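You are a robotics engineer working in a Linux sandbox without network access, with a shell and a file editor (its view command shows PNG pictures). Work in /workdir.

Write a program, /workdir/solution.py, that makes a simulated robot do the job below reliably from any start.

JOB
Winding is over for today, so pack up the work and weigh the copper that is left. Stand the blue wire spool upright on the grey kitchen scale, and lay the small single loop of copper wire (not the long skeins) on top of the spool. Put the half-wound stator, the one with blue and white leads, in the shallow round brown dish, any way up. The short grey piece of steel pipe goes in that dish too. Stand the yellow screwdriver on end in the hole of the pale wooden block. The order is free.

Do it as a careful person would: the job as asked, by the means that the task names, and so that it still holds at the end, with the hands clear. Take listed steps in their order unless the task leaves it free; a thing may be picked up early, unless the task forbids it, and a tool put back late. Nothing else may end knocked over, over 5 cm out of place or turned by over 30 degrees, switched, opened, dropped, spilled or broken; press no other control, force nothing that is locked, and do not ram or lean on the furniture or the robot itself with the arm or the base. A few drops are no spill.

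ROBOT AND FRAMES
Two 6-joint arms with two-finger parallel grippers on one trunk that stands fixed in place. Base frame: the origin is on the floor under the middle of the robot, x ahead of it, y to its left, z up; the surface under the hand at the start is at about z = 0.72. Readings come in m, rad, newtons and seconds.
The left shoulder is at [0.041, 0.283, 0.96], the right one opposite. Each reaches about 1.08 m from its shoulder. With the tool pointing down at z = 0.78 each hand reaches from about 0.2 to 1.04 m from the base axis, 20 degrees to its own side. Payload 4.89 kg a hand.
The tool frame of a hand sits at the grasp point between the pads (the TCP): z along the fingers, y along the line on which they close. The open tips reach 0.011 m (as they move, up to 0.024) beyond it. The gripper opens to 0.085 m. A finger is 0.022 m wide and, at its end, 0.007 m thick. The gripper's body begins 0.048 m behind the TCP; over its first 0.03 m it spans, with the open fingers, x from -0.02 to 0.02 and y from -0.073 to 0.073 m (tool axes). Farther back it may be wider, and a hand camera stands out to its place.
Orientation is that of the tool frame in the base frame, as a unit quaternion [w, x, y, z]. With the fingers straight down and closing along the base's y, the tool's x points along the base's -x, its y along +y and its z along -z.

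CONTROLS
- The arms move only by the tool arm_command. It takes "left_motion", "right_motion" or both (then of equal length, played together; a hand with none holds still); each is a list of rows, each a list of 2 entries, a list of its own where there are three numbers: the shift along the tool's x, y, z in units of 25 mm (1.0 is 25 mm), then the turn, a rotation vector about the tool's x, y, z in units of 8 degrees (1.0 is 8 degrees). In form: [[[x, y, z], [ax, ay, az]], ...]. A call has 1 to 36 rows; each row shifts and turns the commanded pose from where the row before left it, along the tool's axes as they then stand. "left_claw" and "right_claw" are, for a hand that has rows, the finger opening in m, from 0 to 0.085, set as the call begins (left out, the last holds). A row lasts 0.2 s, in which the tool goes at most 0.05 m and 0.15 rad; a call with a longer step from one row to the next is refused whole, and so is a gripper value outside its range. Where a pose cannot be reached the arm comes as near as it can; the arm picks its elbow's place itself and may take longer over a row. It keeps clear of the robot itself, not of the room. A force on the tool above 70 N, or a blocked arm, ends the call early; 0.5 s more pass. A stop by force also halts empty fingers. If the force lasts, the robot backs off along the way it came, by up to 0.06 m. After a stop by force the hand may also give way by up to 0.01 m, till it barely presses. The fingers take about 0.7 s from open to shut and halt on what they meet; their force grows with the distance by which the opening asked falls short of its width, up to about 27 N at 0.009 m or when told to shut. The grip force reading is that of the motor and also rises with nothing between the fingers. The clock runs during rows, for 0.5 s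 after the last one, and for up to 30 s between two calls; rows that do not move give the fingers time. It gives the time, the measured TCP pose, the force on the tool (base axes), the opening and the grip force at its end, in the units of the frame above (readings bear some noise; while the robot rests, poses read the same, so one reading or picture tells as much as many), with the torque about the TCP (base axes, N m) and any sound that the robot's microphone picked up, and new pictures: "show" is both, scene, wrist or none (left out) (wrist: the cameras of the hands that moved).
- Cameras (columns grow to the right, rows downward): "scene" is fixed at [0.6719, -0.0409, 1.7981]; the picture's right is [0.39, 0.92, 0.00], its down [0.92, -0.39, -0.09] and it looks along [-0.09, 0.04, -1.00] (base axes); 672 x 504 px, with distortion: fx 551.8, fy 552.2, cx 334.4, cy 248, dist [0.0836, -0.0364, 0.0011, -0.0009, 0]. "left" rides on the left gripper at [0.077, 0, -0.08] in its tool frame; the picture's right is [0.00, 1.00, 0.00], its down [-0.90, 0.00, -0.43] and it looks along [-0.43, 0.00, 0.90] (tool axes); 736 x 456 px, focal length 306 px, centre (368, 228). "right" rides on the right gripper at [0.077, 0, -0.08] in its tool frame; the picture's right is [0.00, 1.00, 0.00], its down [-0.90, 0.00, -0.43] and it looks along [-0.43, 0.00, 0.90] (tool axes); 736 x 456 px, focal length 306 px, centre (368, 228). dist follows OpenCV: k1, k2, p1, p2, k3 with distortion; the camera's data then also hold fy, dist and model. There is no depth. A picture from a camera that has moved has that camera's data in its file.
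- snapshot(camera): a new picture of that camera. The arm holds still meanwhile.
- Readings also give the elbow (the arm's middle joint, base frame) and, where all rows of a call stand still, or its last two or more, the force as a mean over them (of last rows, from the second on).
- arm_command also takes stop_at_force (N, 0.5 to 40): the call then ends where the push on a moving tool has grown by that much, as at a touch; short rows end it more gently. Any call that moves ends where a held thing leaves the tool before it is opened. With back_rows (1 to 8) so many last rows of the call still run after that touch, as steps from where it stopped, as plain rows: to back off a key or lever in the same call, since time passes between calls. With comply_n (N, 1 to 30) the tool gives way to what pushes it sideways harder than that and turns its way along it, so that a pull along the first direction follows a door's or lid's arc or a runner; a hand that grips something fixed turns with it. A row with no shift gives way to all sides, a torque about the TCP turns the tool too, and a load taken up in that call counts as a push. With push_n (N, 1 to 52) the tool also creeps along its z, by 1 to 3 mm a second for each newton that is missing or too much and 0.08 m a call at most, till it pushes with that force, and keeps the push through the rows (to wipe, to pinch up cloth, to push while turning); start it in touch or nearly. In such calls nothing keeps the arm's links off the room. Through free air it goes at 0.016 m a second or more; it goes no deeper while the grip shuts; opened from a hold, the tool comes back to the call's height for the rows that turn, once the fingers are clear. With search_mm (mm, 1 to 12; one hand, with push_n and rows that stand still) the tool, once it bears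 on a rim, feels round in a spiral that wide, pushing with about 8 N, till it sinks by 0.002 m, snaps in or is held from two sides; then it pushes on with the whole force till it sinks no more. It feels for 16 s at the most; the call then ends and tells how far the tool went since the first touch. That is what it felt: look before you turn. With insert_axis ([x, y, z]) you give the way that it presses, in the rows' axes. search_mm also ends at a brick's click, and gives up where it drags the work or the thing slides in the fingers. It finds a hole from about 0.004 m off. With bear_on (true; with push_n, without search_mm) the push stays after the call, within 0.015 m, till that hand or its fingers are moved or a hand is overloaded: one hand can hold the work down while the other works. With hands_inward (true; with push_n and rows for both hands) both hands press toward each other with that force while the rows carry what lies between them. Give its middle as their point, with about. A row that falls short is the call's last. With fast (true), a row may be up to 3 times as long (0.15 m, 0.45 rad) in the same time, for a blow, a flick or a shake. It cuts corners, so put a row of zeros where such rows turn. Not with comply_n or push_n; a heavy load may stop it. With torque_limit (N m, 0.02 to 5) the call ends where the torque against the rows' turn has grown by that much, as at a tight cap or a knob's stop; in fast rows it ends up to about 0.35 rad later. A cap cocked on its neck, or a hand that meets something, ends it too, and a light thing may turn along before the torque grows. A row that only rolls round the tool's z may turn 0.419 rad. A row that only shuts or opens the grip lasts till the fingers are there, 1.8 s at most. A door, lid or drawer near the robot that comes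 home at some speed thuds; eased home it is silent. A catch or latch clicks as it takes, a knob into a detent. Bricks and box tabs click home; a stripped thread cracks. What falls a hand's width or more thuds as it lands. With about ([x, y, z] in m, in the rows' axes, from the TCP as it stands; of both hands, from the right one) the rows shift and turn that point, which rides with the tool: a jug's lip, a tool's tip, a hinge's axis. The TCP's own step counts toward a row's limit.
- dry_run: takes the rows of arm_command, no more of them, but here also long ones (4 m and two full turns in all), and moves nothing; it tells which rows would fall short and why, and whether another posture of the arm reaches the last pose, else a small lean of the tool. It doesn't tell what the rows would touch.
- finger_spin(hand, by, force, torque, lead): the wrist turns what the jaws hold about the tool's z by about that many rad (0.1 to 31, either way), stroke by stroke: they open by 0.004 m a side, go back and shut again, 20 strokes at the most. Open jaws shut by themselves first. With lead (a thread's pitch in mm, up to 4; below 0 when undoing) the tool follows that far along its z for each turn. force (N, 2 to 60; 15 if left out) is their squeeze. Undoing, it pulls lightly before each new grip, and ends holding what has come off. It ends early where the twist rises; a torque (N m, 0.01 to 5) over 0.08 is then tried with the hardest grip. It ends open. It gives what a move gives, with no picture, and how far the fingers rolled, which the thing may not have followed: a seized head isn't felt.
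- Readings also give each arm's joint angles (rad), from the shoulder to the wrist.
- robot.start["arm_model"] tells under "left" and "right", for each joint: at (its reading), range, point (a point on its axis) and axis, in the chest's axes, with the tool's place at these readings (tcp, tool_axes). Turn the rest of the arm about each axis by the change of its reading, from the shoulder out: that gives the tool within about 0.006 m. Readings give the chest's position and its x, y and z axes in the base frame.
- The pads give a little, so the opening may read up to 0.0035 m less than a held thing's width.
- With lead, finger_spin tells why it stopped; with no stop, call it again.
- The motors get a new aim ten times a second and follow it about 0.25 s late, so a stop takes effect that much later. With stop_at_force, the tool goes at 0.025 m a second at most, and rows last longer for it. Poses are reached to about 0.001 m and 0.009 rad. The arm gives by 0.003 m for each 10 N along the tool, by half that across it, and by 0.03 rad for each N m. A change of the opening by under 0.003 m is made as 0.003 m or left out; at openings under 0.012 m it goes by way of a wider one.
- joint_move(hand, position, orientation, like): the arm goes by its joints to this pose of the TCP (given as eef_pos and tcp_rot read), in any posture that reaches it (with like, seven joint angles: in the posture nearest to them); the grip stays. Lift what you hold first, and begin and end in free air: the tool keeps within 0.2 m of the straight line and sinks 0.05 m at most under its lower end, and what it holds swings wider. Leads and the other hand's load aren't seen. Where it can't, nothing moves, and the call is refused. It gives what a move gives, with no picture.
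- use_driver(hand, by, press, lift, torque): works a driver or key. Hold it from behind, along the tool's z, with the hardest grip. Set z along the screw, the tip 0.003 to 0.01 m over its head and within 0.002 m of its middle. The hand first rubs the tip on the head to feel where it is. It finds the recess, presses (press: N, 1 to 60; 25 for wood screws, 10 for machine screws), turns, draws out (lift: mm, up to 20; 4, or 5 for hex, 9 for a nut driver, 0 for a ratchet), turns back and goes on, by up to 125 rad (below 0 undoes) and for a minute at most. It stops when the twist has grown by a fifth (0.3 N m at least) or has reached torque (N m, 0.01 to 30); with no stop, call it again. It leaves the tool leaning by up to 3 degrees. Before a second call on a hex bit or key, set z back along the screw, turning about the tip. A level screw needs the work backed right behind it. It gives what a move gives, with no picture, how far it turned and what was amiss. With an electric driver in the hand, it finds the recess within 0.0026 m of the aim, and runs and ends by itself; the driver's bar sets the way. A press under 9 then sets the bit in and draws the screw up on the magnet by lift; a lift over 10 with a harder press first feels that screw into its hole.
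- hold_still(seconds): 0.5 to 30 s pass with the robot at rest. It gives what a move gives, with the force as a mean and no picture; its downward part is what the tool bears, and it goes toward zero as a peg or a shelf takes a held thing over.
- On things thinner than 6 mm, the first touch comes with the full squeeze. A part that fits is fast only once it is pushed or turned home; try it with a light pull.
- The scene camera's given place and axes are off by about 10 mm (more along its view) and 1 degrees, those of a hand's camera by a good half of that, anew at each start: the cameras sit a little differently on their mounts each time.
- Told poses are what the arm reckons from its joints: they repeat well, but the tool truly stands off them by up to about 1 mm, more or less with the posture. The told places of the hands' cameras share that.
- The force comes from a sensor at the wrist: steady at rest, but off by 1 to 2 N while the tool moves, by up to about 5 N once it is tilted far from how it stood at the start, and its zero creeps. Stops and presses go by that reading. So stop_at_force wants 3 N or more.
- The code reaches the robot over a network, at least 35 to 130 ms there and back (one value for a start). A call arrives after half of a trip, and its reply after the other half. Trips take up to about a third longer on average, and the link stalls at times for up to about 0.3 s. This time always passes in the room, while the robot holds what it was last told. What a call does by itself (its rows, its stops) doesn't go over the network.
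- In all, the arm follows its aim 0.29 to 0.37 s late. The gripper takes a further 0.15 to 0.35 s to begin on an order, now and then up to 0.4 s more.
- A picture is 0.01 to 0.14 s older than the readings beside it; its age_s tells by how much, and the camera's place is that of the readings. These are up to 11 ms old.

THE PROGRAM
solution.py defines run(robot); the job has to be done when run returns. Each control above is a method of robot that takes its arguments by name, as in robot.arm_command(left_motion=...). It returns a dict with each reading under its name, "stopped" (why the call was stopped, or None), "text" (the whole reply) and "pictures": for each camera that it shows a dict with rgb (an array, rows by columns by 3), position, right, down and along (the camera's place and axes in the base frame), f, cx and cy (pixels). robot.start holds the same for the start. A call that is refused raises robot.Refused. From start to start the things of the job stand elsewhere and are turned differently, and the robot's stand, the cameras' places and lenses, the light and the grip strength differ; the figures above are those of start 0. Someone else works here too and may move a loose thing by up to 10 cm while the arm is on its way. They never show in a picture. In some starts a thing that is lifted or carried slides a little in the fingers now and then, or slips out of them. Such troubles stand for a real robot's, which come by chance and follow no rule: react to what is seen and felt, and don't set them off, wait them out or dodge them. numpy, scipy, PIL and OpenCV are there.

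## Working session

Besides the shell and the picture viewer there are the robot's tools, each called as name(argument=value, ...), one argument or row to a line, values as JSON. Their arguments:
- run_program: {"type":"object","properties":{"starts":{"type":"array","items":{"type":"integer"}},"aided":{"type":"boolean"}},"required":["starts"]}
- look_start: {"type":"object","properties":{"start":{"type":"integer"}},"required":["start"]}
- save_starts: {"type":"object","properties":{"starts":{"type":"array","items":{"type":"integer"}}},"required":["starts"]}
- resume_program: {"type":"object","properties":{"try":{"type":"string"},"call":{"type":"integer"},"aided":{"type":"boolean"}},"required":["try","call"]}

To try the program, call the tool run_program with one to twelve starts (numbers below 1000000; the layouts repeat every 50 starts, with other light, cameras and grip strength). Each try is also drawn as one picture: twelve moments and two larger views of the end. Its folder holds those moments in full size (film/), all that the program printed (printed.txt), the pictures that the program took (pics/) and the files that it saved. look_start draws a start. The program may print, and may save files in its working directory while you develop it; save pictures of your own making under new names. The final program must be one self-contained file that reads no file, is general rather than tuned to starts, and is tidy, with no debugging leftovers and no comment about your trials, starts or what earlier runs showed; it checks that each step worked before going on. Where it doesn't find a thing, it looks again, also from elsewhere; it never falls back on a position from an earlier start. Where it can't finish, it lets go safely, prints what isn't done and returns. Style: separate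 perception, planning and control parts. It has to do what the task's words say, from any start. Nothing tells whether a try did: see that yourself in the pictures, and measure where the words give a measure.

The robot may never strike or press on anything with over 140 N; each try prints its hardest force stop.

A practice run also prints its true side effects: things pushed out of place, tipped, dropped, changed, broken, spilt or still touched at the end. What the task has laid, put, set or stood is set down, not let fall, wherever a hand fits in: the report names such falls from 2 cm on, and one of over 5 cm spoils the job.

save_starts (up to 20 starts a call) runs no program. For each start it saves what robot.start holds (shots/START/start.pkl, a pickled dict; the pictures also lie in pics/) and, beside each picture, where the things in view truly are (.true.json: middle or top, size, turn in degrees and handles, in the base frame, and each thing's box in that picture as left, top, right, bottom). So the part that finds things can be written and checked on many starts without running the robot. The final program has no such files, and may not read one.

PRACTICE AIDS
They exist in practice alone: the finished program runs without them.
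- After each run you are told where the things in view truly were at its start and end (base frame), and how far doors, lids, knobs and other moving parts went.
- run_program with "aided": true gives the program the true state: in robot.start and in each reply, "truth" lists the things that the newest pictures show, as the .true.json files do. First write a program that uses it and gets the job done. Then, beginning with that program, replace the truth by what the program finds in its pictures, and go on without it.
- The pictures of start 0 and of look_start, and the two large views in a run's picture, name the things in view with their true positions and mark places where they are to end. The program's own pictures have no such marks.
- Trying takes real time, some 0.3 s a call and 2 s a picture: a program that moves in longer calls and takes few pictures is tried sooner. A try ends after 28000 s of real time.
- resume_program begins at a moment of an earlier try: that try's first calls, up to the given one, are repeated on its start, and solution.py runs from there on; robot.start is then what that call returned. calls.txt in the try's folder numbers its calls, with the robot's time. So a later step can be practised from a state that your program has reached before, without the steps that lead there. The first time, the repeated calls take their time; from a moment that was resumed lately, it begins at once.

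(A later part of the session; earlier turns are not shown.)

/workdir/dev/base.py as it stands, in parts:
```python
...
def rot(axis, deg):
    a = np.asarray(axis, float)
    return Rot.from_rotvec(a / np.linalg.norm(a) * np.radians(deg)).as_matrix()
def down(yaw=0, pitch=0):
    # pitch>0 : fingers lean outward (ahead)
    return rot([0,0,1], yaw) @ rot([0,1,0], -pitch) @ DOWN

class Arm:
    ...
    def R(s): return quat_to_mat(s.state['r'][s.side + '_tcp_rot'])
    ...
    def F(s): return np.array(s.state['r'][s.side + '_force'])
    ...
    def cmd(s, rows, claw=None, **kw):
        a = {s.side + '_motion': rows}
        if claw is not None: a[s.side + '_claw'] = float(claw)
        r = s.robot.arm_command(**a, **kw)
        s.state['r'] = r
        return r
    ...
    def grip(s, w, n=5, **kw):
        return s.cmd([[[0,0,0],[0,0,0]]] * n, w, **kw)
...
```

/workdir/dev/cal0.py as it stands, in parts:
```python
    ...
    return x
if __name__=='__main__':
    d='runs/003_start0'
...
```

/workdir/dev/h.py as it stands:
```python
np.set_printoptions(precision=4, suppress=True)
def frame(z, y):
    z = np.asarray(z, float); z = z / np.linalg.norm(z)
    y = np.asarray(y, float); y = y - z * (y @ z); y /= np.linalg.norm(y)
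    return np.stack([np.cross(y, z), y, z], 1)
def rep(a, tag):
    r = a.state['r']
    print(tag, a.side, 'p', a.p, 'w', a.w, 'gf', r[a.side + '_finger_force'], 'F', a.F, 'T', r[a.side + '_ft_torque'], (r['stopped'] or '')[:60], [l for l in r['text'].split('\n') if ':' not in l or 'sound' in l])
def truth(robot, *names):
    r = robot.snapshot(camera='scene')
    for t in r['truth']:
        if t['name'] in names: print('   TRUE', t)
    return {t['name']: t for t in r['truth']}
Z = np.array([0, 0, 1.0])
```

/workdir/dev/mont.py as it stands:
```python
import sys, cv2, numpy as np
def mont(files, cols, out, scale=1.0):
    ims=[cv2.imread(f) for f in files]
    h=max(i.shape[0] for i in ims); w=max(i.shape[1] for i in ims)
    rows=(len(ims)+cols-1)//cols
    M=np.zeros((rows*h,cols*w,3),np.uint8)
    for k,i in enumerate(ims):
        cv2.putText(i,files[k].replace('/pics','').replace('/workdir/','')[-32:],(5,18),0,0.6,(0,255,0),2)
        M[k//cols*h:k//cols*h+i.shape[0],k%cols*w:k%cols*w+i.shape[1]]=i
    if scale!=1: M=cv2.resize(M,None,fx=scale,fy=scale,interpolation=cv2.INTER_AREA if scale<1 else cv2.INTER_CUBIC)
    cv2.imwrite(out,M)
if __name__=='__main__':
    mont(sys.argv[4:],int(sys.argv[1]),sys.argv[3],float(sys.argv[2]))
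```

View /tmp/m.png

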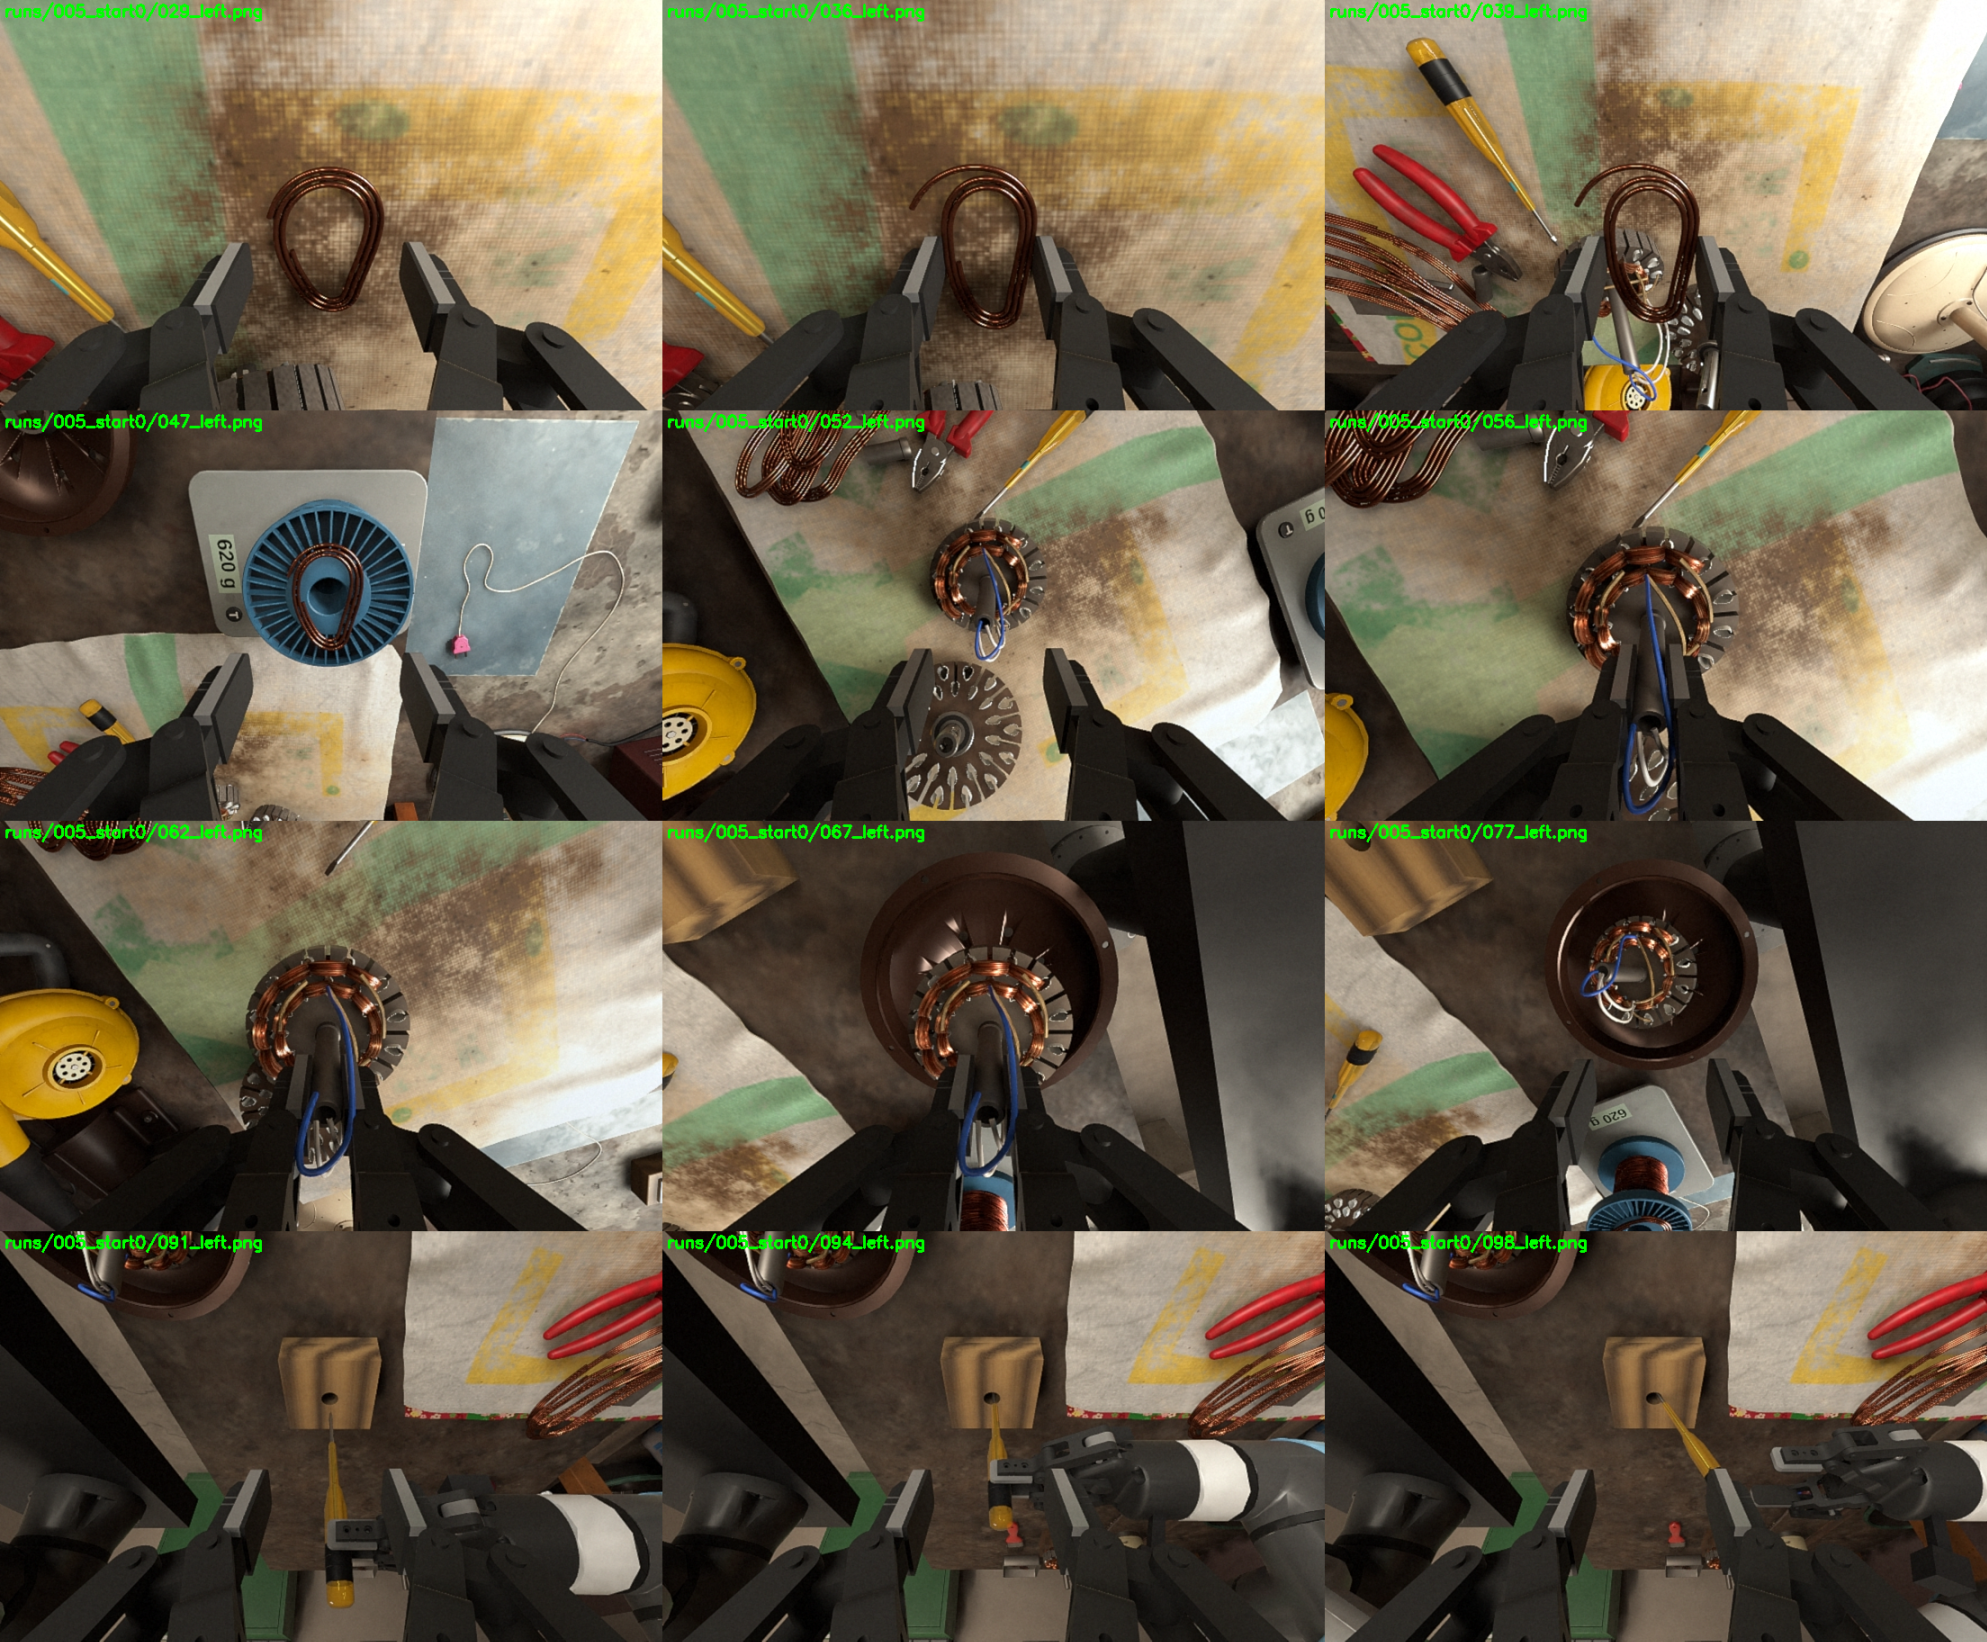

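```bash
cd /workdir
python3 dev/mont.py 4 0.66 /tmp/m.png shots/{1,2,3,5,6,7,8,10,11,12,13,14,17,19,21,24}/pics/000_right.png
```

```text
(no output)
```

View /tmp/m.png

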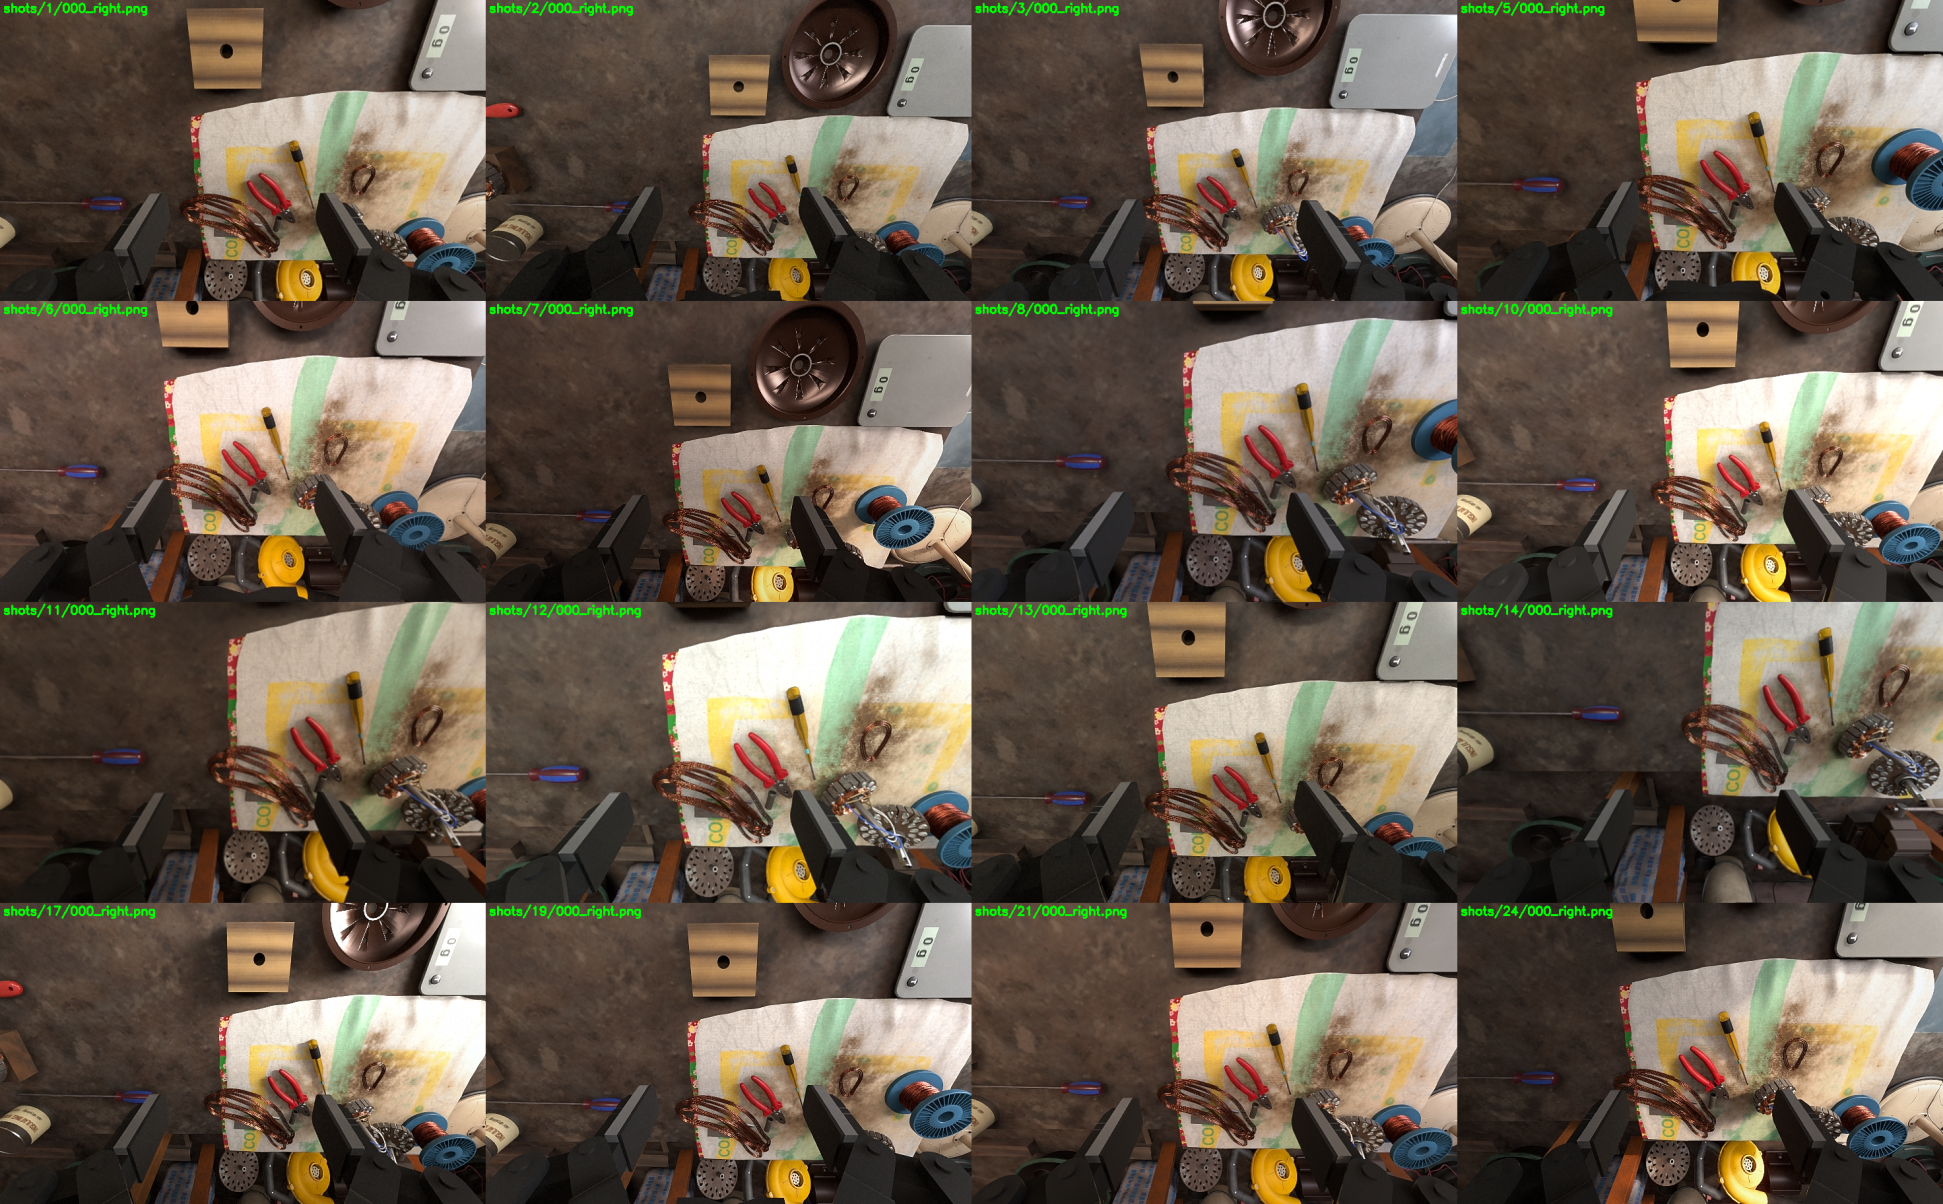

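```bash
cd /workdir && df -h . | tail -1 && cat > dev/e4.py <<'EOF'
LOG = []
KEY = ['blue wire spool', 'small copper coil', 'half-wound stator', 'pipe drift', 'taped screwdriver', 'ceiling fan cover', 'kitchen scale', 'pale winding stand', 'pliers', 'lined stator']
class W: pass
def note(r, tag):
    for t in r.get('truth') or []:
        n = t['name']
        if n in KEY and n in W.T and n != W.held:
            d = np.array(t['centre']) - W.T[n]['centre']
            if np.linalg.norm(d) > 0.006: print('MOVED', n, d, W.T[n].get('yaw'), t.get('yaw'), t.get('tilt'), 'at', tag, W.st['r']['clock'])
        W.T[n] = t
def snap(a, tag):
    r = a.robot.snapshot(camera=a.side); note(r, tag)
    pic = dict(r['pictures'][a.side]); pic['rgb'] = cv2.imencode('.png', pic['rgb'])[1]
    LOG.append(dict(tag=tag, side=a.side, pic=pic, p=a.p, R=a.R, w=a.w, truth=dict(W.T), seen=[t['name'] for t in r['truth']]))
def look(a, target, dist, R, tag, claw=None):
    cam = np.array([0.077, 0, -0.08]); al = np.array([-np.sin(0.32), 0, np.cos(0.32)])
    p = np.asarray(target) - R @ (cam + al * dist)
    rows = a.rows(p, R) + [[[0,0,0],[0,0,0]]] * 2
    r = a.cmd(rows, claw)
    if r['stopped'] or np.linalg.norm(a.p - p) > 0.005: print(tag, 'short', a.p - p, r['stopped'])
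    snap(a, tag)
def C(n): return np.array(W.T[n].get('centre', W.T[n].get('top')))
def mv(a, *x, **k):
    p = np.asarray(x[0], float); R = a.R if len(x) < 2 else x[1]
    claw = k.pop('claw', None); rows = a.rows(p, R, k.pop('step', 0.04), k.pop('turn', 0.12))
    while rows:
        r = a.cmd(rows[:36], claw, **k); rows = rows[36:]
        if r['stopped']:
            if 'as much as was asked' not in r['stopped']: print('STOP', W.held, r['stopped'], a.p, a.w, r['text'].split('\n')[-1])
            break
def job(robot):
    st = {'r': robot.start}; W.st = st; W.held = None; W.T = {}; note(robot.start, 'start')
    L, Rr = Arm(robot, 'left', st), Arm(robot, 'right', st)
    park = lambda a: (mv(a, np.r_[a.p[:2], max(a.p[2], 0.95)]), mv(a, [0.45, 0.47 if a is L else -0.47, 1.02], down(), claw=0.085))
    park(L)
    for a, s in ((Rr, -1), (L, 1)):
        for k, (tx, ty, d, yaw, pit) in enumerate([(0.40, 0.12, 0.38, 0, -15), (0.62, 0.12, 0.36, 50, 0), (0.74, 0.08, 0.34, 0, 25), (0.74, 0.08, 0.36, -60, 10), (0.82, 0.12, 0.34, 0, -10)]):
            look(a, [tx, ty * s, 0.72], d, down(yaw * s, pit), 'survey%d' % k)
        park(a)
    def hold(a, n, tag):
        snap(a, tag); print(tag, 'w', a.w, 'F', a.F, 'rel', (a.R.T @ (C(n) - a.p)).round(3), W.T[n].get('tilt'))
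    # pipe
    n = 'pipe drift'
    look(Rr, C(n), 0.22, down(0, 10), 'pipe_a'); look(Rr, C(n), 0.2, down(0, -15), 'pipe_b')
    for k in range(2):
        c = C(n); g = np.array([c[0], c[1], 0.749]); mv(Rr, g + Z * 0.04, down((W.T[n]['yaw'] + 90) % 180 - 90), claw=0.026); snap(Rr, 'pipe_pre')
        if np.linalg.norm(C(n) - c) < 0.004: break
    mv(Rr, g, step=0.004, stop_at_force=4); snap(Rr, 'pipe_at'); Rr.grip(0.0); W.held = n
    mv(Rr, Rr.p + Z * 0.06, step=0.02); hold(Rr, n, 'pipe_lift')
    d = C('ceiling fan cover'); mv(Rr, [d[0] + 0.08, d[1], 0.84], down(0), step=0.03); hold(Rr, n, 'pipe_over')
    d = C('ceiling fan cover'); mv(Rr, [d[0] + 0.06, d[1], 0.80], down(0))
    mv(Rr, [d[0] + 0.06, d[1], 0.74], step=0.004, stop_at_force=4); print('pipe down', Rr.p[2])
    Rr.grip(0.028); mv(Rr, Rr.p + Z * 0.1, step=0.02); snap(Rr, 'pipe_done'); W.held = None
    # screwdriver
    n = 'taped screwdriver'
    look(Rr, C(n), 0.24, down(0, 10), 'sd_a', 0.085); look(Rr, C(n), 0.22, down(0, -15), 'sd_b')
    for k in range(2):
        t = W.T[n]; c = C(n); a = rot(Z, t['yaw']) @ [1, 0, 0]; R = down(t['yaw'], 0); gp = c - a * 0.04
        mv(Rr, gp + Z * 0.09, R, claw=0.04); snap(Rr, 'sd_pre')
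        if np.linalg.norm(C(n) - c) < 0.004: break
    mv(Rr, gp + Z * 0.035); mv(Rr, np.r_[gp[:2], 0.747], step=0.004, stop_at_force=4); snap(Rr, 'sd_at'); Rr.grip(0.0); W.held = n
    tip = R.T @ (c + a * 0.097 - Z * 0.002 - Rr.p)
    mv(Rr, Rr.p + Z * 0.1, step=0.02); hold(Rr, n, 'sd_lift')
    b = C('pale winding stand'); R2 = frame([-1, 0, 0], [0, 1, 0]); p2 = np.r_[b[:2], 0.79] - R2 @ tip
    mv(Rr, [0.6, -0.2, 0.97], R2); mv(Rr, p2); hold(Rr, n, 'sd_over')
    look(L, [b[0], b[1], 0.79], 0.33, down(-90, 25), 'sd_obs')
    b = C('pale winding stand'); p2 = np.r_[b[:2], 0.79] - R2 @ tip; mv(Rr, p2)
    mv(Rr, p2 - Z * 0.08, step=0.004, stop_at_force=4); print('sd tip at', (Rr.p + R2 @ tip)[2])
    Rr.grip(0.06, 6); mv(Rr, Rr.p + [0.1, 0, 0.03], step=0.02); snap(L, 'sd_done'); W.held = None
    mv(Rr, [0.6, -0.3, 1.0], down()); park(Rr)
    # stator
    n = 'half-wound stator'
    look(L, C(n), 0.25, down(0, -10), 'st_a'); look(L, C(n), 0.24, down(-60, 20), 'st_b'); look(L, C(n), 0.24, down(20, 25), 'st_c')
    for k in range(2):
        c = C(n); Y = rot(Z, W.T[n]['yaw'] + 91); ax = Y @ [0.283, 0.29, 0.914]; y = Y @ [-0.93, 0.36, 0]; y = y - ax * (y @ ax); y /= np.linalg.norm(y)
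        z = -Z + y * y[2]; R = frame(z, y); g = c + ax * 0.04 - R[:, 2] * 0.008
        mv(L, g - R[:, 2] * 0.08, R, claw=0.05); snap(L, 'st_pre')
        if np.linalg.norm(C(n) - c) < 0.004: break
    mv(L, g, step=0.01, stop_at_force=8); snap(L, 'st_at'); L.grip(0.0, 6); W.held = n
    mv(L, L.p + Z * 0.06, step=0.01); hold(L, n, 'st_lift')
    d = C('ceiling fan cover'); off = L.p - c + ax * 0.035
    mv(L, np.r_[d[:2] + off[:2], L.p[2]], step=0.025); hold(L, n, 'st_over')
    d = C('ceiling fan cover'); mv(L, np.r_[d[:2] + off[:2], L.p[2]], step=0.025)
    mv(L, L.p - Z * 0.07, step=0.004, stop_at_force=6); print('st down', L.p[2] - g[2], L.F)
    mv(L, L.p - Z * 0.003); L.grip(0.05, 6); mv(L, L.p + Z * 0.1, step=0.02); snap(L, 'st_done'); W.held = None
    print(W.T[n]['centre'] - d, W.T[n]['tilt'])
    # spool
    n = 'blue wire spool'
    look(L, C(n), 0.27, down(0, 15), 'sp_a', 0.085); look(L, C(n), 0.25, down(0, -5), 'sp_b')
    for k in range(2):
        c = C(n); g = c + [0, 0.0365, 0.044]; mv(L, g + Z * 0.06, down(), claw=0.066); snap(L, 'sp_pre')
        if np.linalg.norm(C(n) - c) < 0.004: break
    mv(L, g, step=0.01, stop_at_force=8); snap(L, 'sp_at'); L.grip(0.0, 6); W.held = n
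    mv(L, L.p + Z * 0.04, step=0.01); hold(L, n, 'sp_lift')
    pan = C('kitchen scale pan'); mv(L, np.r_[pan[:2] + [0, 0.0365], L.p[2]], step=0.025); hold(L, n, 'sp_over')
    pan = C('kitchen scale pan'); mv(L, np.r_[pan[:2] + [0, 0.0365], L.p[2]], step=0.025)
    mv(L, L.p - Z * 0.04, step=0.004, stop_at_force=5); mv(L, L.p - Z * 0.005); L.grip(0.066, 6)
    mv(L, L.p + Z * 0.01); L.grip(None, 3); print('sp released', L.F)
    if L.F[2] < -3: return
    mv(L, L.p + Z * 0.1, step=0.02); snap(L, 'sp_done'); W.held = None
    # coil
    n = 'small copper coil'
    look(L, C(n), 0.22, down(0, 10), 'co_a', 0.085); look(L, C(n), 0.2, down(0, -15), 'co_b')
    for k in range(2):
        c = C(n); q = np.array(W.T[n]['corners']); e = q[0] + q[1] - q[2] - q[3]; yaw = (np.degrees(np.arctan2(e[1], e[0])) + 90) % 180 - 90
        g = np.r_[c[:2], 0.7445]; mv(L, g + Z * 0.04, down(yaw), claw=0.066); snap(L, 'co_pre')
        if np.linalg.norm(C(n) - c) < 0.004: break
    mv(L, g, step=0.004, stop_at_force=4); L.grip(0.04, 6); W.held = n
    mv(L, L.p + Z * 0.13, step=0.02); hold(L, n, 'co_lift')
    s = C('blue wire spool'); mv(L, np.r_[s[:2], L.p[2]], step=0.025); hold(L, n, 'co_over')
    s = C('blue wire spool'); mv(L, np.r_[s[:2], L.p[2]], step=0.025)
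    mv(L, L.p - Z * 0.04, step=0.004, stop_at_force=4); mv(L, L.p + Z * 0.002); L.grip(0.066); mv(L, L.p + Z * 0.1, step=0.02); snap(L, 'co_done')
    park(L)
def run(robot):
    try: job(robot)
    finally: pickle.dump(LOG, open('log.pkl', 'wb'))
EOF
cat dev/base.py dev/h.py dev/e4.py > solution.py
```

```text
/dev/vda        252G  1.6G   80G   2% /
```

run_program(
  starts=[1,4,5,17],
  aided=true,
)

```text
start 1: the program ran to its end; ended at 179 s after 109 calls; force stops 0; side effects: spool blue is still touched; picture: runs/006_start1/film.png
truly, at the start (base frame, m): pipe drift middle [0.892, -0.069, 0.729], turned -9.0 degrees; ceiling fan cover middle [0.345, 0.012, 0.74], turned -90.0 degrees; blue wire spool middle [0.941, 0.304, 0.766], turned -86.0 degrees; kitchen scale pan top [0.48, 0.268, 0.738], turned 0.0 degrees; small copper coil middle [0.764, 0.116, 0.723]; half-wound stator middle [0.87, 0.082, 0.778], turned -91.0 degrees; taped screwdriver middle [0.756, -0.018, 0.729], turned 21.0 degrees; pale winding stand bore top [0.5, -0.18, 0.744], turned -90.0 degrees; kitchen scale middle [0.48, 0.25, 0.729], turned 0.0 degrees; pale winding stand middle [0.5, -0.18, 0.742], turned -90.0 degrees; kitchen scale tare button middle [0.535, 0.164, 0.739], slid to -0.0 (shut 0.0, open 0.002); pliers handle middle [0.806, -0.071, 0.73], turned to -0.0 degrees (shut 0.0, open 32.0); pliers middle [0.825, -0.086, 0.73], turned 38.0 degrees; stator lead middle [0.887, 0.119, 0.808]; stator lead middle [0.877, 0.087, 0.825]; thin copper skein middle [0.885, -0.174, 0.728]
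truly, at the end (base frame, m): pipe drift middle [0.397, 0.013, 0.732], turned 0.0 degrees; ceiling fan cover middle [0.345, 0.012, 0.74], turned -90.0 degrees; blue wire spool middle [0.481, 0.264, 0.788], turned -86.0 degrees; small copper coil middle [0.764, 0.116, 0.723]; half-wound stator middle [0.359, 0.036, 0.784], turned -94.0 degrees; taped screwdriver middle [0.535, -0.178, 0.819], turned -179.0 degrees; pale winding stand bore top [0.5, -0.18, 0.744], turned -90.0 degrees; kitchen scale middle [0.48, 0.25, 0.729], turned 0.0 degrees; kitchen scale tare button middle [0.535, 0.164, 0.739], slid to -0.0 (shut 0.0, open 0.002); stator lead middle [0.351, 0.027, 0.831]; tool drawer middle [0.46, 0.049, 0.586], slid to 0.0 (shut 0.0, open 0.32); hard rubber mat middle [0.551, 0.551, 0.531], turned -91.0 degrees; pale winding stand middle [0.5, -0.18, 0.742], turned -90.0 degrees; woven sack middle [0.807, 0.057, 0.721], its own corners [[0.588, 0.347, 0.721], [0.608, -0.231, 0.722], [1.032, -0.248, 0.721], [1.045, 0.366, 0.721]], 100% lying open; fan plug middle [0.704, 0.533, 0.54], turned 105.0 degrees; flowered oilcloth middle [0.812, 0.043, 0.72], its own corners [[0.599, 0.336, 0.72], [0.616, -0.257, 0.72], [1.028, -0.263, 0.72], [1.036, 0.344, 0.72]], 100% lying open
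truly, parts that move: kitchen scale tare button slides from 0 (shut) to 2 (open) mm: -0 at the start, -0 to -0 on the way, -0 at the end; pliers handle turns from 0 (shut) to 32 (open) degrees: -0 at the start, -0 to -0 on the way, -0 at the end; tape drawer slides from 0 (shut) to 320 (open) mm: 0 at the start, 0 to 0 on the way, 0 at the end; tool drawer slides from 0 (shut) to 320 (open) mm: 0 at the start, 0 to 0 on the way, 0 at the end; stator bearing turns from 0 (shut) to 360 (open) degrees: 0 at the start, 0 to 0.1 on the way, 0.1 at the end; vice screw turns from 0 (shut) to 5040 (open) degrees: 0.1 at the start, 0.1 to 0.1 on the way, 0.1 at the end; vice tommy bar slides from 0 (shut) to 132 (open) mm: -0 at the start, -0 to -0 on the way, -0 at the end; vice jaw slides from 0 (shut) to 70 (open) mm: 0 at the start, 0 to 0 on the way, 0 at the end
pipe_b short [-0.0311 -0.0015  0.014 ] None
pipe_lift w 0.0159 F [-0.3 -0.4 -0.7] rel [ 0.001 -0.     0.019] 22
pipe_over w 0.0159 F [ 0.3 -0.7 -0.5] rel [0.001 0.001 0.019] 22
pipe down 0.7581
sd_lift w 0.0184 F [-0.5 -0.7 -0.9] rel [-0.041  0.     0.018] 30
sd_over w 0.0184 F [ 1.2 -7.7  1.5] rel [-0.039 -0.     0.019] 92
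sd tip at 0.7303917717297449
st_a short [-0.0421 -0.0137  0.0057] None
st_lift w 0.0132 F [  0.1   0.4 -11.6] rel [ 0.007 -0.     0.047] 7
st_over w 0.0132 F [  0.5   0.1 -10.5] rel [ 0.008 -0.     0.048] 6
st down 0.012927403834980256 [ 0.3  0.1 -9.2]
[0.014 0.024 0.044] 0
sp_b short [-0.0102  0.0001  0.0022] None
MOVED lined stator [-0.006 -0.006  0.003] -81.0 -81.0 23 at sp_lift 164.7
sp_lift w 0.0532 F [ -0.2   0.6 -11.9] rel [-0.001 -0.034  0.045] 1
sp_over w 0.0532 F [ 0.4 -0.1 -5.9] rel [-0.001 -0.034  0.046] 0
sp released [-0.2  0.3 -6.4]

start 4: the program ran to its end; ended at 172 s after 109 calls; force stops 0; side effects: sack cover was pushed out of place; spool blue is still touched; picture: runs/006_start4/film.png
truly, at the start (base frame, m): pipe drift middle [0.842, -0.069, 0.729], turned -9.0 degrees; ceiling fan cover middle [0.4, 0.03, 0.74], turned -90.0 degrees; blue wire spool middle [0.723, 0.298, 0.766], turned -42.0 degrees; kitchen scale pan top [0.43, 0.268, 0.738], turned 0.0 degrees; small copper coil middle [0.714, 0.116, 0.723]; half-wound stator middle [0.82, 0.082, 0.778], turned -91.0 degrees; taped screwdriver middle [0.706, -0.018, 0.729], turned 21.0 degrees; pale winding stand bore top [0.45, -0.18, 0.744], turned -90.0 degrees; pale winding stand middle [0.45, -0.18, 0.742], turned -90.0 degrees; pliers handle middle [0.756, -0.071, 0.73], turned to -0.0 degrees (shut 0.0, open 32.0); pliers middle [0.775, -0.086, 0.73], turned 38.0 degrees; kitchen scale middle [0.43, 0.25, 0.729], turned 0.0 degrees; kitchen scale tare button middle [0.485, 0.164, 0.739], slid to -0.0 (shut 0.0, open 0.002); flowered oilcloth middle [0.761, 0.043, 0.72], its own corners [[0.549, 0.336, 0.72], [0.566, -0.257, 0.72], [0.978, -0.263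, 0.72], [0.985, 0.344, 0.72]], 100% lying open; thin copper skein middle [0.835, -0.174, 0.728]; thick copper skein middle [0.834, -0.156, 0.724]
truly, at the end (base frame, m): pipe drift middle [0.452, 0.02, 0.732], turned -1.0 degrees; ceiling fan cover middle [0.4, 0.03, 0.74], turned -90.0 degrees; blue wire spool middle [0.429, 0.264, 0.796], turned -42.0 degrees; small copper coil middle [0.535, 0.124, 0.732]; half-wound stator middle [0.408, 0.017, 0.782], turned -116.0 degrees; taped screwdriver middle [0.487, -0.183, 0.818], turned 175.0 degrees; pale winding stand bore top [0.45, -0.18, 0.744], turned -90.0 degrees; kitchen scale middle [0.43, 0.25, 0.729], turned 0.0 degrees; lined stator middle [0.654, 0.228, 0.776], turned -58.0 degrees; stator bearing middle [0.653, 0.229, 0.773], turned to -0.0 degrees (shut 0.0, open 360.0); stator lead middle [0.415, 0.022, 0.832]; stator lead middle [0.408, 0.022, 0.828]; woven sack middle [0.614, 0.092, 0.731], its own corners [[0.513, 0.336, 0.741], [0.555, -0.23, 0.721], [0.938, -0.06, 0.721], [0.621, 0.409, 0.692]], 71% lying open; stator lead middle [0.392, -0.002, 0.822]; flowered oilcloth middle [0.679, 0.083, 0.72], its own corners [[0.51, 0.332, 0.72], [0.576, -0.247, 0.72], [0.944, -0.076, 0.72], [0.813, 0.258, 0.72]], 72% lying open; hard rubber mat middle [0.501, 0.551, 0.531], turned -91.0 degrees
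truly, parts that move: pliers handle turns from 0 (shut) to 32 (open) degrees: -0 at the start, -0 to -0 on the way, -0 at the end; kitchen scale tare button slides from 0 (shut) to 2 (open) mm: -0 at the start, -0 to -0 on the way, -0 at the end; stator bearing turns from 0 (shut) to 360 (open) degrees: 0 at the start, 0 to 0 on the way, -0 at the end
pipe_b short [-0.0148  0.0003  0.0067] None
pipe_lift w 0.016 F [-0.1 -0.1 -0.3] rel [-0.001  0.     0.018] 23
pipe_over w 0.016 F [-0.5 -0.2 -0.3] rel [-0.001  0.     0.019] 22
pipe down 0.7587
sd_lift w 0.0184 F [-0.4 -0.2 -0.1] rel [-0.039  0.     0.017] 30
sd_over w 0.0184 F [ 3.5  4.6 -2.2] rel [-0.038  0.001  0.017] 92
sd tip at 0.732107163139218
st_lift w 0.0128 F [ -0.6   0.1 -11.6] rel [ 0.006 -0.     0.048] 10
st_over w 0.0128 F [  0.1   0.  -11.1] rel [0.007 0.    0.048] 10
st down 0.01562740383498018 [ -0.1  -0.3 -10.4]
MOVED pipe drift [ 0.    -0.011  0.   ] 0.0 -1.0 67 at st_done 145.1
[ 0.008 -0.013  0.042] 22
MOVED small copper coil [0.001 0.001 0.011] None None None at sp_lift 159.3
sp_lift w 0.0536 F [ 1.5 -3.9 -7.4] rel [-0.    -0.035  0.044] 0
MOVED small copper coil [-0.181  0.01   0.01 ] None None None at sp_over 162.6
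MOVED lined stator [-0.255  0.046  0.   ] -81.0 -58.0 19 at sp_over 162.6
sp_over w 0.0532 F [ 5.7 -1.9 -7.3] rel [-0.    -0.035  0.045] 1
sp released [ 1.8 -0.2 -6.8]

start 5: the program ran to its end; ended at 191 s after 131 calls; force stops 0; side effects: fan cover was pushed out of place; sack cover was pushed out of place; picture: runs/006_start5/film.png
truly, at the start (base frame, m): pipe drift middle [0.892, -0.169, 0.729], turned -9.0 degrees; ceiling fan cover middle [0.411, -0.092, 0.74], turned 91.0 degrees; blue wire spool middle [0.757, 0.167, 0.766], turned 165.0 degrees; kitchen scale pan top [0.48, 0.168, 0.738], turned 0.0 degrees; small copper coil middle [0.764, 0.016, 0.723]; half-wound stator middle [0.87, -0.018, 0.778], turned -91.0 degrees; taped screwdriver middle [0.756, -0.118, 0.729], turned 21.0 degrees; pale winding stand bore top [0.5, -0.28, 0.744], turned -90.0 degrees; pale winding stand middle [0.5, -0.28, 0.742], turned -90.0 degrees; pliers handle middle [0.806, -0.171, 0.73], turned to -0.0 degrees (shut 0.0, open 32.0); kitchen scale tare button middle [0.535, 0.064, 0.739], slid to -0.0 (shut 0.0, open 0.002); pliers middle [0.825, -0.186, 0.73], turned 38.0 degrees; kitchen scale middle [0.48, 0.15, 0.729], turned 0.0 degrees; stator lead middle [0.881, 0.014, 0.81]; stator lead middle [0.887, 0.019, 0.808]; stator lead middle [0.877, -0.013, 0.825]
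truly, at the end (base frame, m): pipe drift middle [0.306, -0.158, 0.732], turned 15.0 degrees; ceiling fan cover middle [0.265, -0.176, 0.74], turned 104.0 degrees; blue wire spool middle [0.49, 0.164, 0.784], turned 162.0 degrees; small copper coil middle [0.601, 0.048, 0.73]; half-wound stator middle [0.355, -0.034, 0.778], turned -35.0 degrees; taped screwdriver middle [0.537, -0.283, 0.818], turned 175.0 degrees; pale winding stand bore top [0.5, -0.28, 0.744], turned -90.0 degrees; pale winding stand middle [0.5, -0.28, 0.742], turned -90.0 degrees; kitchen scale middle [0.48, 0.15, 0.729], turned 0.0 degrees; tape drawer middle [0.46, -0.494, 0.586], slid to 0.0 (shut 0.0, open 0.32)
truly, parts that move: pliers handle turns from 0 (shut) to 32 (open) degrees: -0 at the start, -0 to -0 on the way, -0 at the end; kitchen scale tare button slides from 0 (shut) to 2 (open) mm: -0 at the start, -0 to -0 on the way, -0 at the end; tool drawer slides from 0 (shut) to 320 (open) mm: 0 at the start, 0 to 0 on the way, 0 at the end; tape drawer slides from 0 (shut) to 320 (open) mm: 0 at the start, 0 to 0 on the way, 0 at the end; stator bearing turns from 0 (shut) to 360 (open) degrees: 0 at the start, 0 to 0 on the way, -0 at the end
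pipe_b short [-0.0194  0.0007  0.0099] None
pipe_lift w 0.016 F [-0.1  0.   0.4] rel [ 0.    -0.001  0.019] 22
pipe_over w 0.016 F [-0.2  0.3  0.1] rel [ 0.    -0.     0.019] 23
pipe down 0.7584
sd_lift w 0.0185 F [-0.3  0.  -0.6] rel [-0.038 -0.001  0.018] 30
sd_over w 0.0185 F [ 0.5 -2.5 -1.5] rel [-0.038 -0.001  0.017] 92
sd tip at 0.7314080532923943
st_a short [-0.0845 -0.0279  0.0114] None
st_lift w 0.0127 F [  0.3   0.1 -10.7] rel [0.015 0.    0.049] 2
MOVED pipe drift [-0.117 -0.025  0.   ] 0.0 14.0 23 at st_over 127.8
MOVED ceiling fan cover [-0.117 -0.037  0.   ] 91.0 105.0 0 at st_over 127.8
st_over w 0.0127 F [  1.5   0.6 -10.8] rel [0.012 0.    0.05 ] 8
st down 0.022027403834980253 [ 0.8  3.1 -5.4]
MOVED pipe drift [-0.04 -0.04  0.  ] 14.0 15.0 23 at st_done 136.3
MOVED ceiling fan cover [-0.029 -0.047  0.   ] 105.0 104.0 0 at st_done 136.3
[0.061 0.095 0.038] 22
MOVED small copper coil [0.002 0.002 0.012] None None None at sp_lift 150.5
sp_lift w 0.054 F [ 1.4 -3.  -7. ] rel [ 0.    -0.035  0.044] 1
MOVED small copper coil [-0.173  0.034  0.   ] None None None at sp_over 153.6
MOVED lined stator [-0.229  0.064  0.   ] -81.0 -61.0 19 at sp_over 153.6
sp_over w 0.0549 F [ 5.6 -2.8 -7. ] rel [-0.003 -0.035  0.046] 6
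sp released [ 2.5 -0.3 -1.6]
MOVED pliers [-0.084  0.083  0.   ] 38.0 62.0 0 at co_b 168.3
co_lift w 0.0404 F [-0.3 -0.2 -0.7] rel [-0.003 -0.006  0.156] None
co_over w 0.0404 F [ 0.5 -0.3 -0.5] rel [-0.035 -0.157  0.157] None

start 17: the program ran to its end; ended at 196 s after 131 calls; force stops 0; side effects: none; picture: runs/006_start17/film.png
truly, at the start (base frame, m): pipe drift middle [0.892, -0.119, 0.729], turned -9.0 degrees; ceiling fan cover middle [0.418, -0.031, 0.74], turned 89.0 degrees; blue wire spool middle [0.941, 0.254, 0.766], turned -86.0 degrees; kitchen scale pan top [0.48, 0.218, 0.738], turned 0.0 degrees; small copper coil middle [0.764, 0.066, 0.723]; half-wound stator middle [0.87, 0.032, 0.778], turned -91.0 degrees; taped screwdriver middle [0.756, -0.068, 0.729], turned 21.0 degrees; pale winding stand bore top [0.5, -0.23, 0.744], turned -90.0 degrees; kitchen scale tare button middle [0.535, 0.114, 0.739], slid to -0.0 (shut 0.0, open 0.002); kitchen scale middle [0.48, 0.2, 0.729], turned 0.0 degrees; pale winding stand middle [0.5, -0.23, 0.742], turned -90.0 degrees; stator lead middle [0.881, 0.064, 0.81]; stator lead middle [0.877, 0.037, 0.825]; stator lead middle [0.887, 0.069, 0.808]; woven sack middle [0.807, 0.007, 0.721], its own corners [[0.587, 0.296, 0.721], [0.608, -0.281, 0.722], [1.032, -0.298, 0.721], [1.045, 0.316, 0.721]], 100% lying open; flowered oilcloth middle [0.811, -0.007, 0.72], its own corners [[0.599, 0.286, 0.72], [0.616, -0.307, 0.72], [1.028, -0.313, 0.72], [1.035, 0.294, 0.72]], 100% lying open
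truly, at the end (base frame, m): pipe drift middle [0.47, -0.035, 0.733], turned -2.0 degrees; ceiling fan cover middle [0.418, -0.031, 0.74], turned 89.0 degrees; blue wire spool middle [0.48, 0.216, 0.782], turned -82.0 degrees; small copper coil middle [0.48, 0.216, 0.827]; half-wound stator middle [0.433, -0.015, 0.784], turned -86.0 degrees; taped screwdriver middle [0.754, -0.054, 0.729], turned 30.0 degrees; pale winding stand bore top [0.5, -0.23, 0.744], turned -90.0 degrees; pale winding stand middle [0.5, -0.23, 0.742], turned -90.0 degrees; kitchen scale middle [0.48, 0.2, 0.729], turned 0.0 degrees
truly, parts that move: kitchen scale tare button slides from 0 (shut) to 2 (open) mm: -0 at the start, -0 to -0 on the way, -0 at the end; pliers handle turns from 0 (shut) to 32 (open) degrees: -0 at the start, -0 to -0 on the way, 0 at the end; stator bearing turns from 0 (shut) to 360 (open) degrees: 0 at the start, -0.1 to 0.1 on the way, -0.1 at the end; vice screw turns from 0 (shut) to 5040 (open) degrees: 0.1 at the start, 0.1 to 0.1 on the way, 0.1 at the end; vice tommy bar slides from 0 (shut) to 132 (open) mm: -0 at the start, -0 to -0 on the way, -0 at the end
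pipe_b short [-0.0257  0.0003  0.011 ] None
pipe_lift w 0.016 F [ 0.5  0.3 -0.4] rel [-0.001 -0.     0.019] 22
pipe_over w 0.016 F [ 0.3 -0.1  0. ] rel [-0.001 -0.     0.019] 22
pipe down 0.7594
STOP taped screwdriver stopped in row 5 (right hand): the held thing left the tool; the commanded pose is now the measured one [ 0.7183 -0.0823  0.8271] 0.0 stopped in row 5 (right hand): the held thing left the tool; the commanded pose is now the measured one
sd_lift w 0.0 F [-0.2  0.2 -0.2] rel [-0.043  0.013  0.098] 30
sd_over w 0.0 F [ 1.1  1.1 -1.7] rel [-0.195  0.175 -0.235] 30
sd tip at 0.7098686993360603
st_a short [-0.061  -0.0197  0.0098] None
st_lift w 0.0129 F [  1.4  -0.4 -10.5] rel [ 0.011 -0.001  0.047] 7
st_over w 0.0129 F [  0.8   0.4 -10.2] rel [0.011 0.    0.047] 6
st down 0.01802740383498025 [ 1.  -0.1 -8.4]
[0.015 0.016 0.044] 0
sp_b short [-0.0133 -0.0002  0.001 ] None
MOVED lined stator [-0.006 -0.007  0.003] -81.0 -81.0 23 at sp_lift 153.6
sp_lift w 0.053 F [  0.7   0.9 -11.7] rel [-0.    -0.036  0.044] 1
sp_over w 0.0537 F [ 1.1  0.2 -6.5] rel [ 0.    -0.033  0.055] 4
sp released [ 0.3 -0.5 -0.3]
MOVED lined stator [-0.023  0.    -0.003] -81.0 -65.0 19 at co_a 170.6
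co_lift w 0.0405 F [ 0.5  0.1 -0.6] rel [ 0.001 -0.002  0.023] None
co_over w 0.0405 F [ 1.3 -0.7 -0.4] rel [ 0.001 -0.001  0.023] None
```

```bash
cd /workdir
cat > dev/lg.py <<'EOF'
import pickle,cv2,numpy as np,sys
def load(run):
    L=pickle.load(open(f'/workdir/runs/{run}/log.pkl','rb'))
    for e in L:
        e['pic']['rgb']=cv2.imdecode(e['pic']['rgb'],1); e['run']=run
    return L
def sheet(ims,cols,scale=1.0,out='/tmp/m.png'):
    h=max(i.shape[0] for i in ims); w=max(i.shape[1] for i in ims)
    M=np.zeros(((len(ims)+cols-1)//cols*h,cols*w,3),np.uint8)
    for k,i in enumerate(ims): M[k//cols*h:k//cols*h+i.shape[0],k%cols*w:k%cols*w+i.shape[1]]=i
    if scale!=1: M=cv2.resize(M,None,fx=scale,fy=scale,interpolation=cv2.INTER_AREA if scale<1 else cv2.INTER_CUBIC)
    cv2.imwrite(out,M[...,::-1])
def lab(im,t,s=0.6):
    im=np.ascontiguousarray(im).copy(); cv2.putText(im,t,(4,int(28*s)),0,s,(0,255,0),2 if s>0.5 else 1); return im
if __name__=='__main__':
    ims=[]
    for a in sys.argv[3:]:
        run,tags=a.split(':')
        L=load(run)
        for t in tags.split(','):
            ims+=[lab(e['pic']['rgb'],run+' '+t) for e in L if e['tag']==t]
    sheet(ims,int(sys.argv[1]),float(sys.argv[2]))
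EOF
python3 dev/lg.py 3 0.8 006_start4:sp_a,sp_at,sp_lift 006_start5:sp_a,sp_lift,sp_over 006_start5:pipe_done,sd_done,st_over
```

```text
(no output)
```

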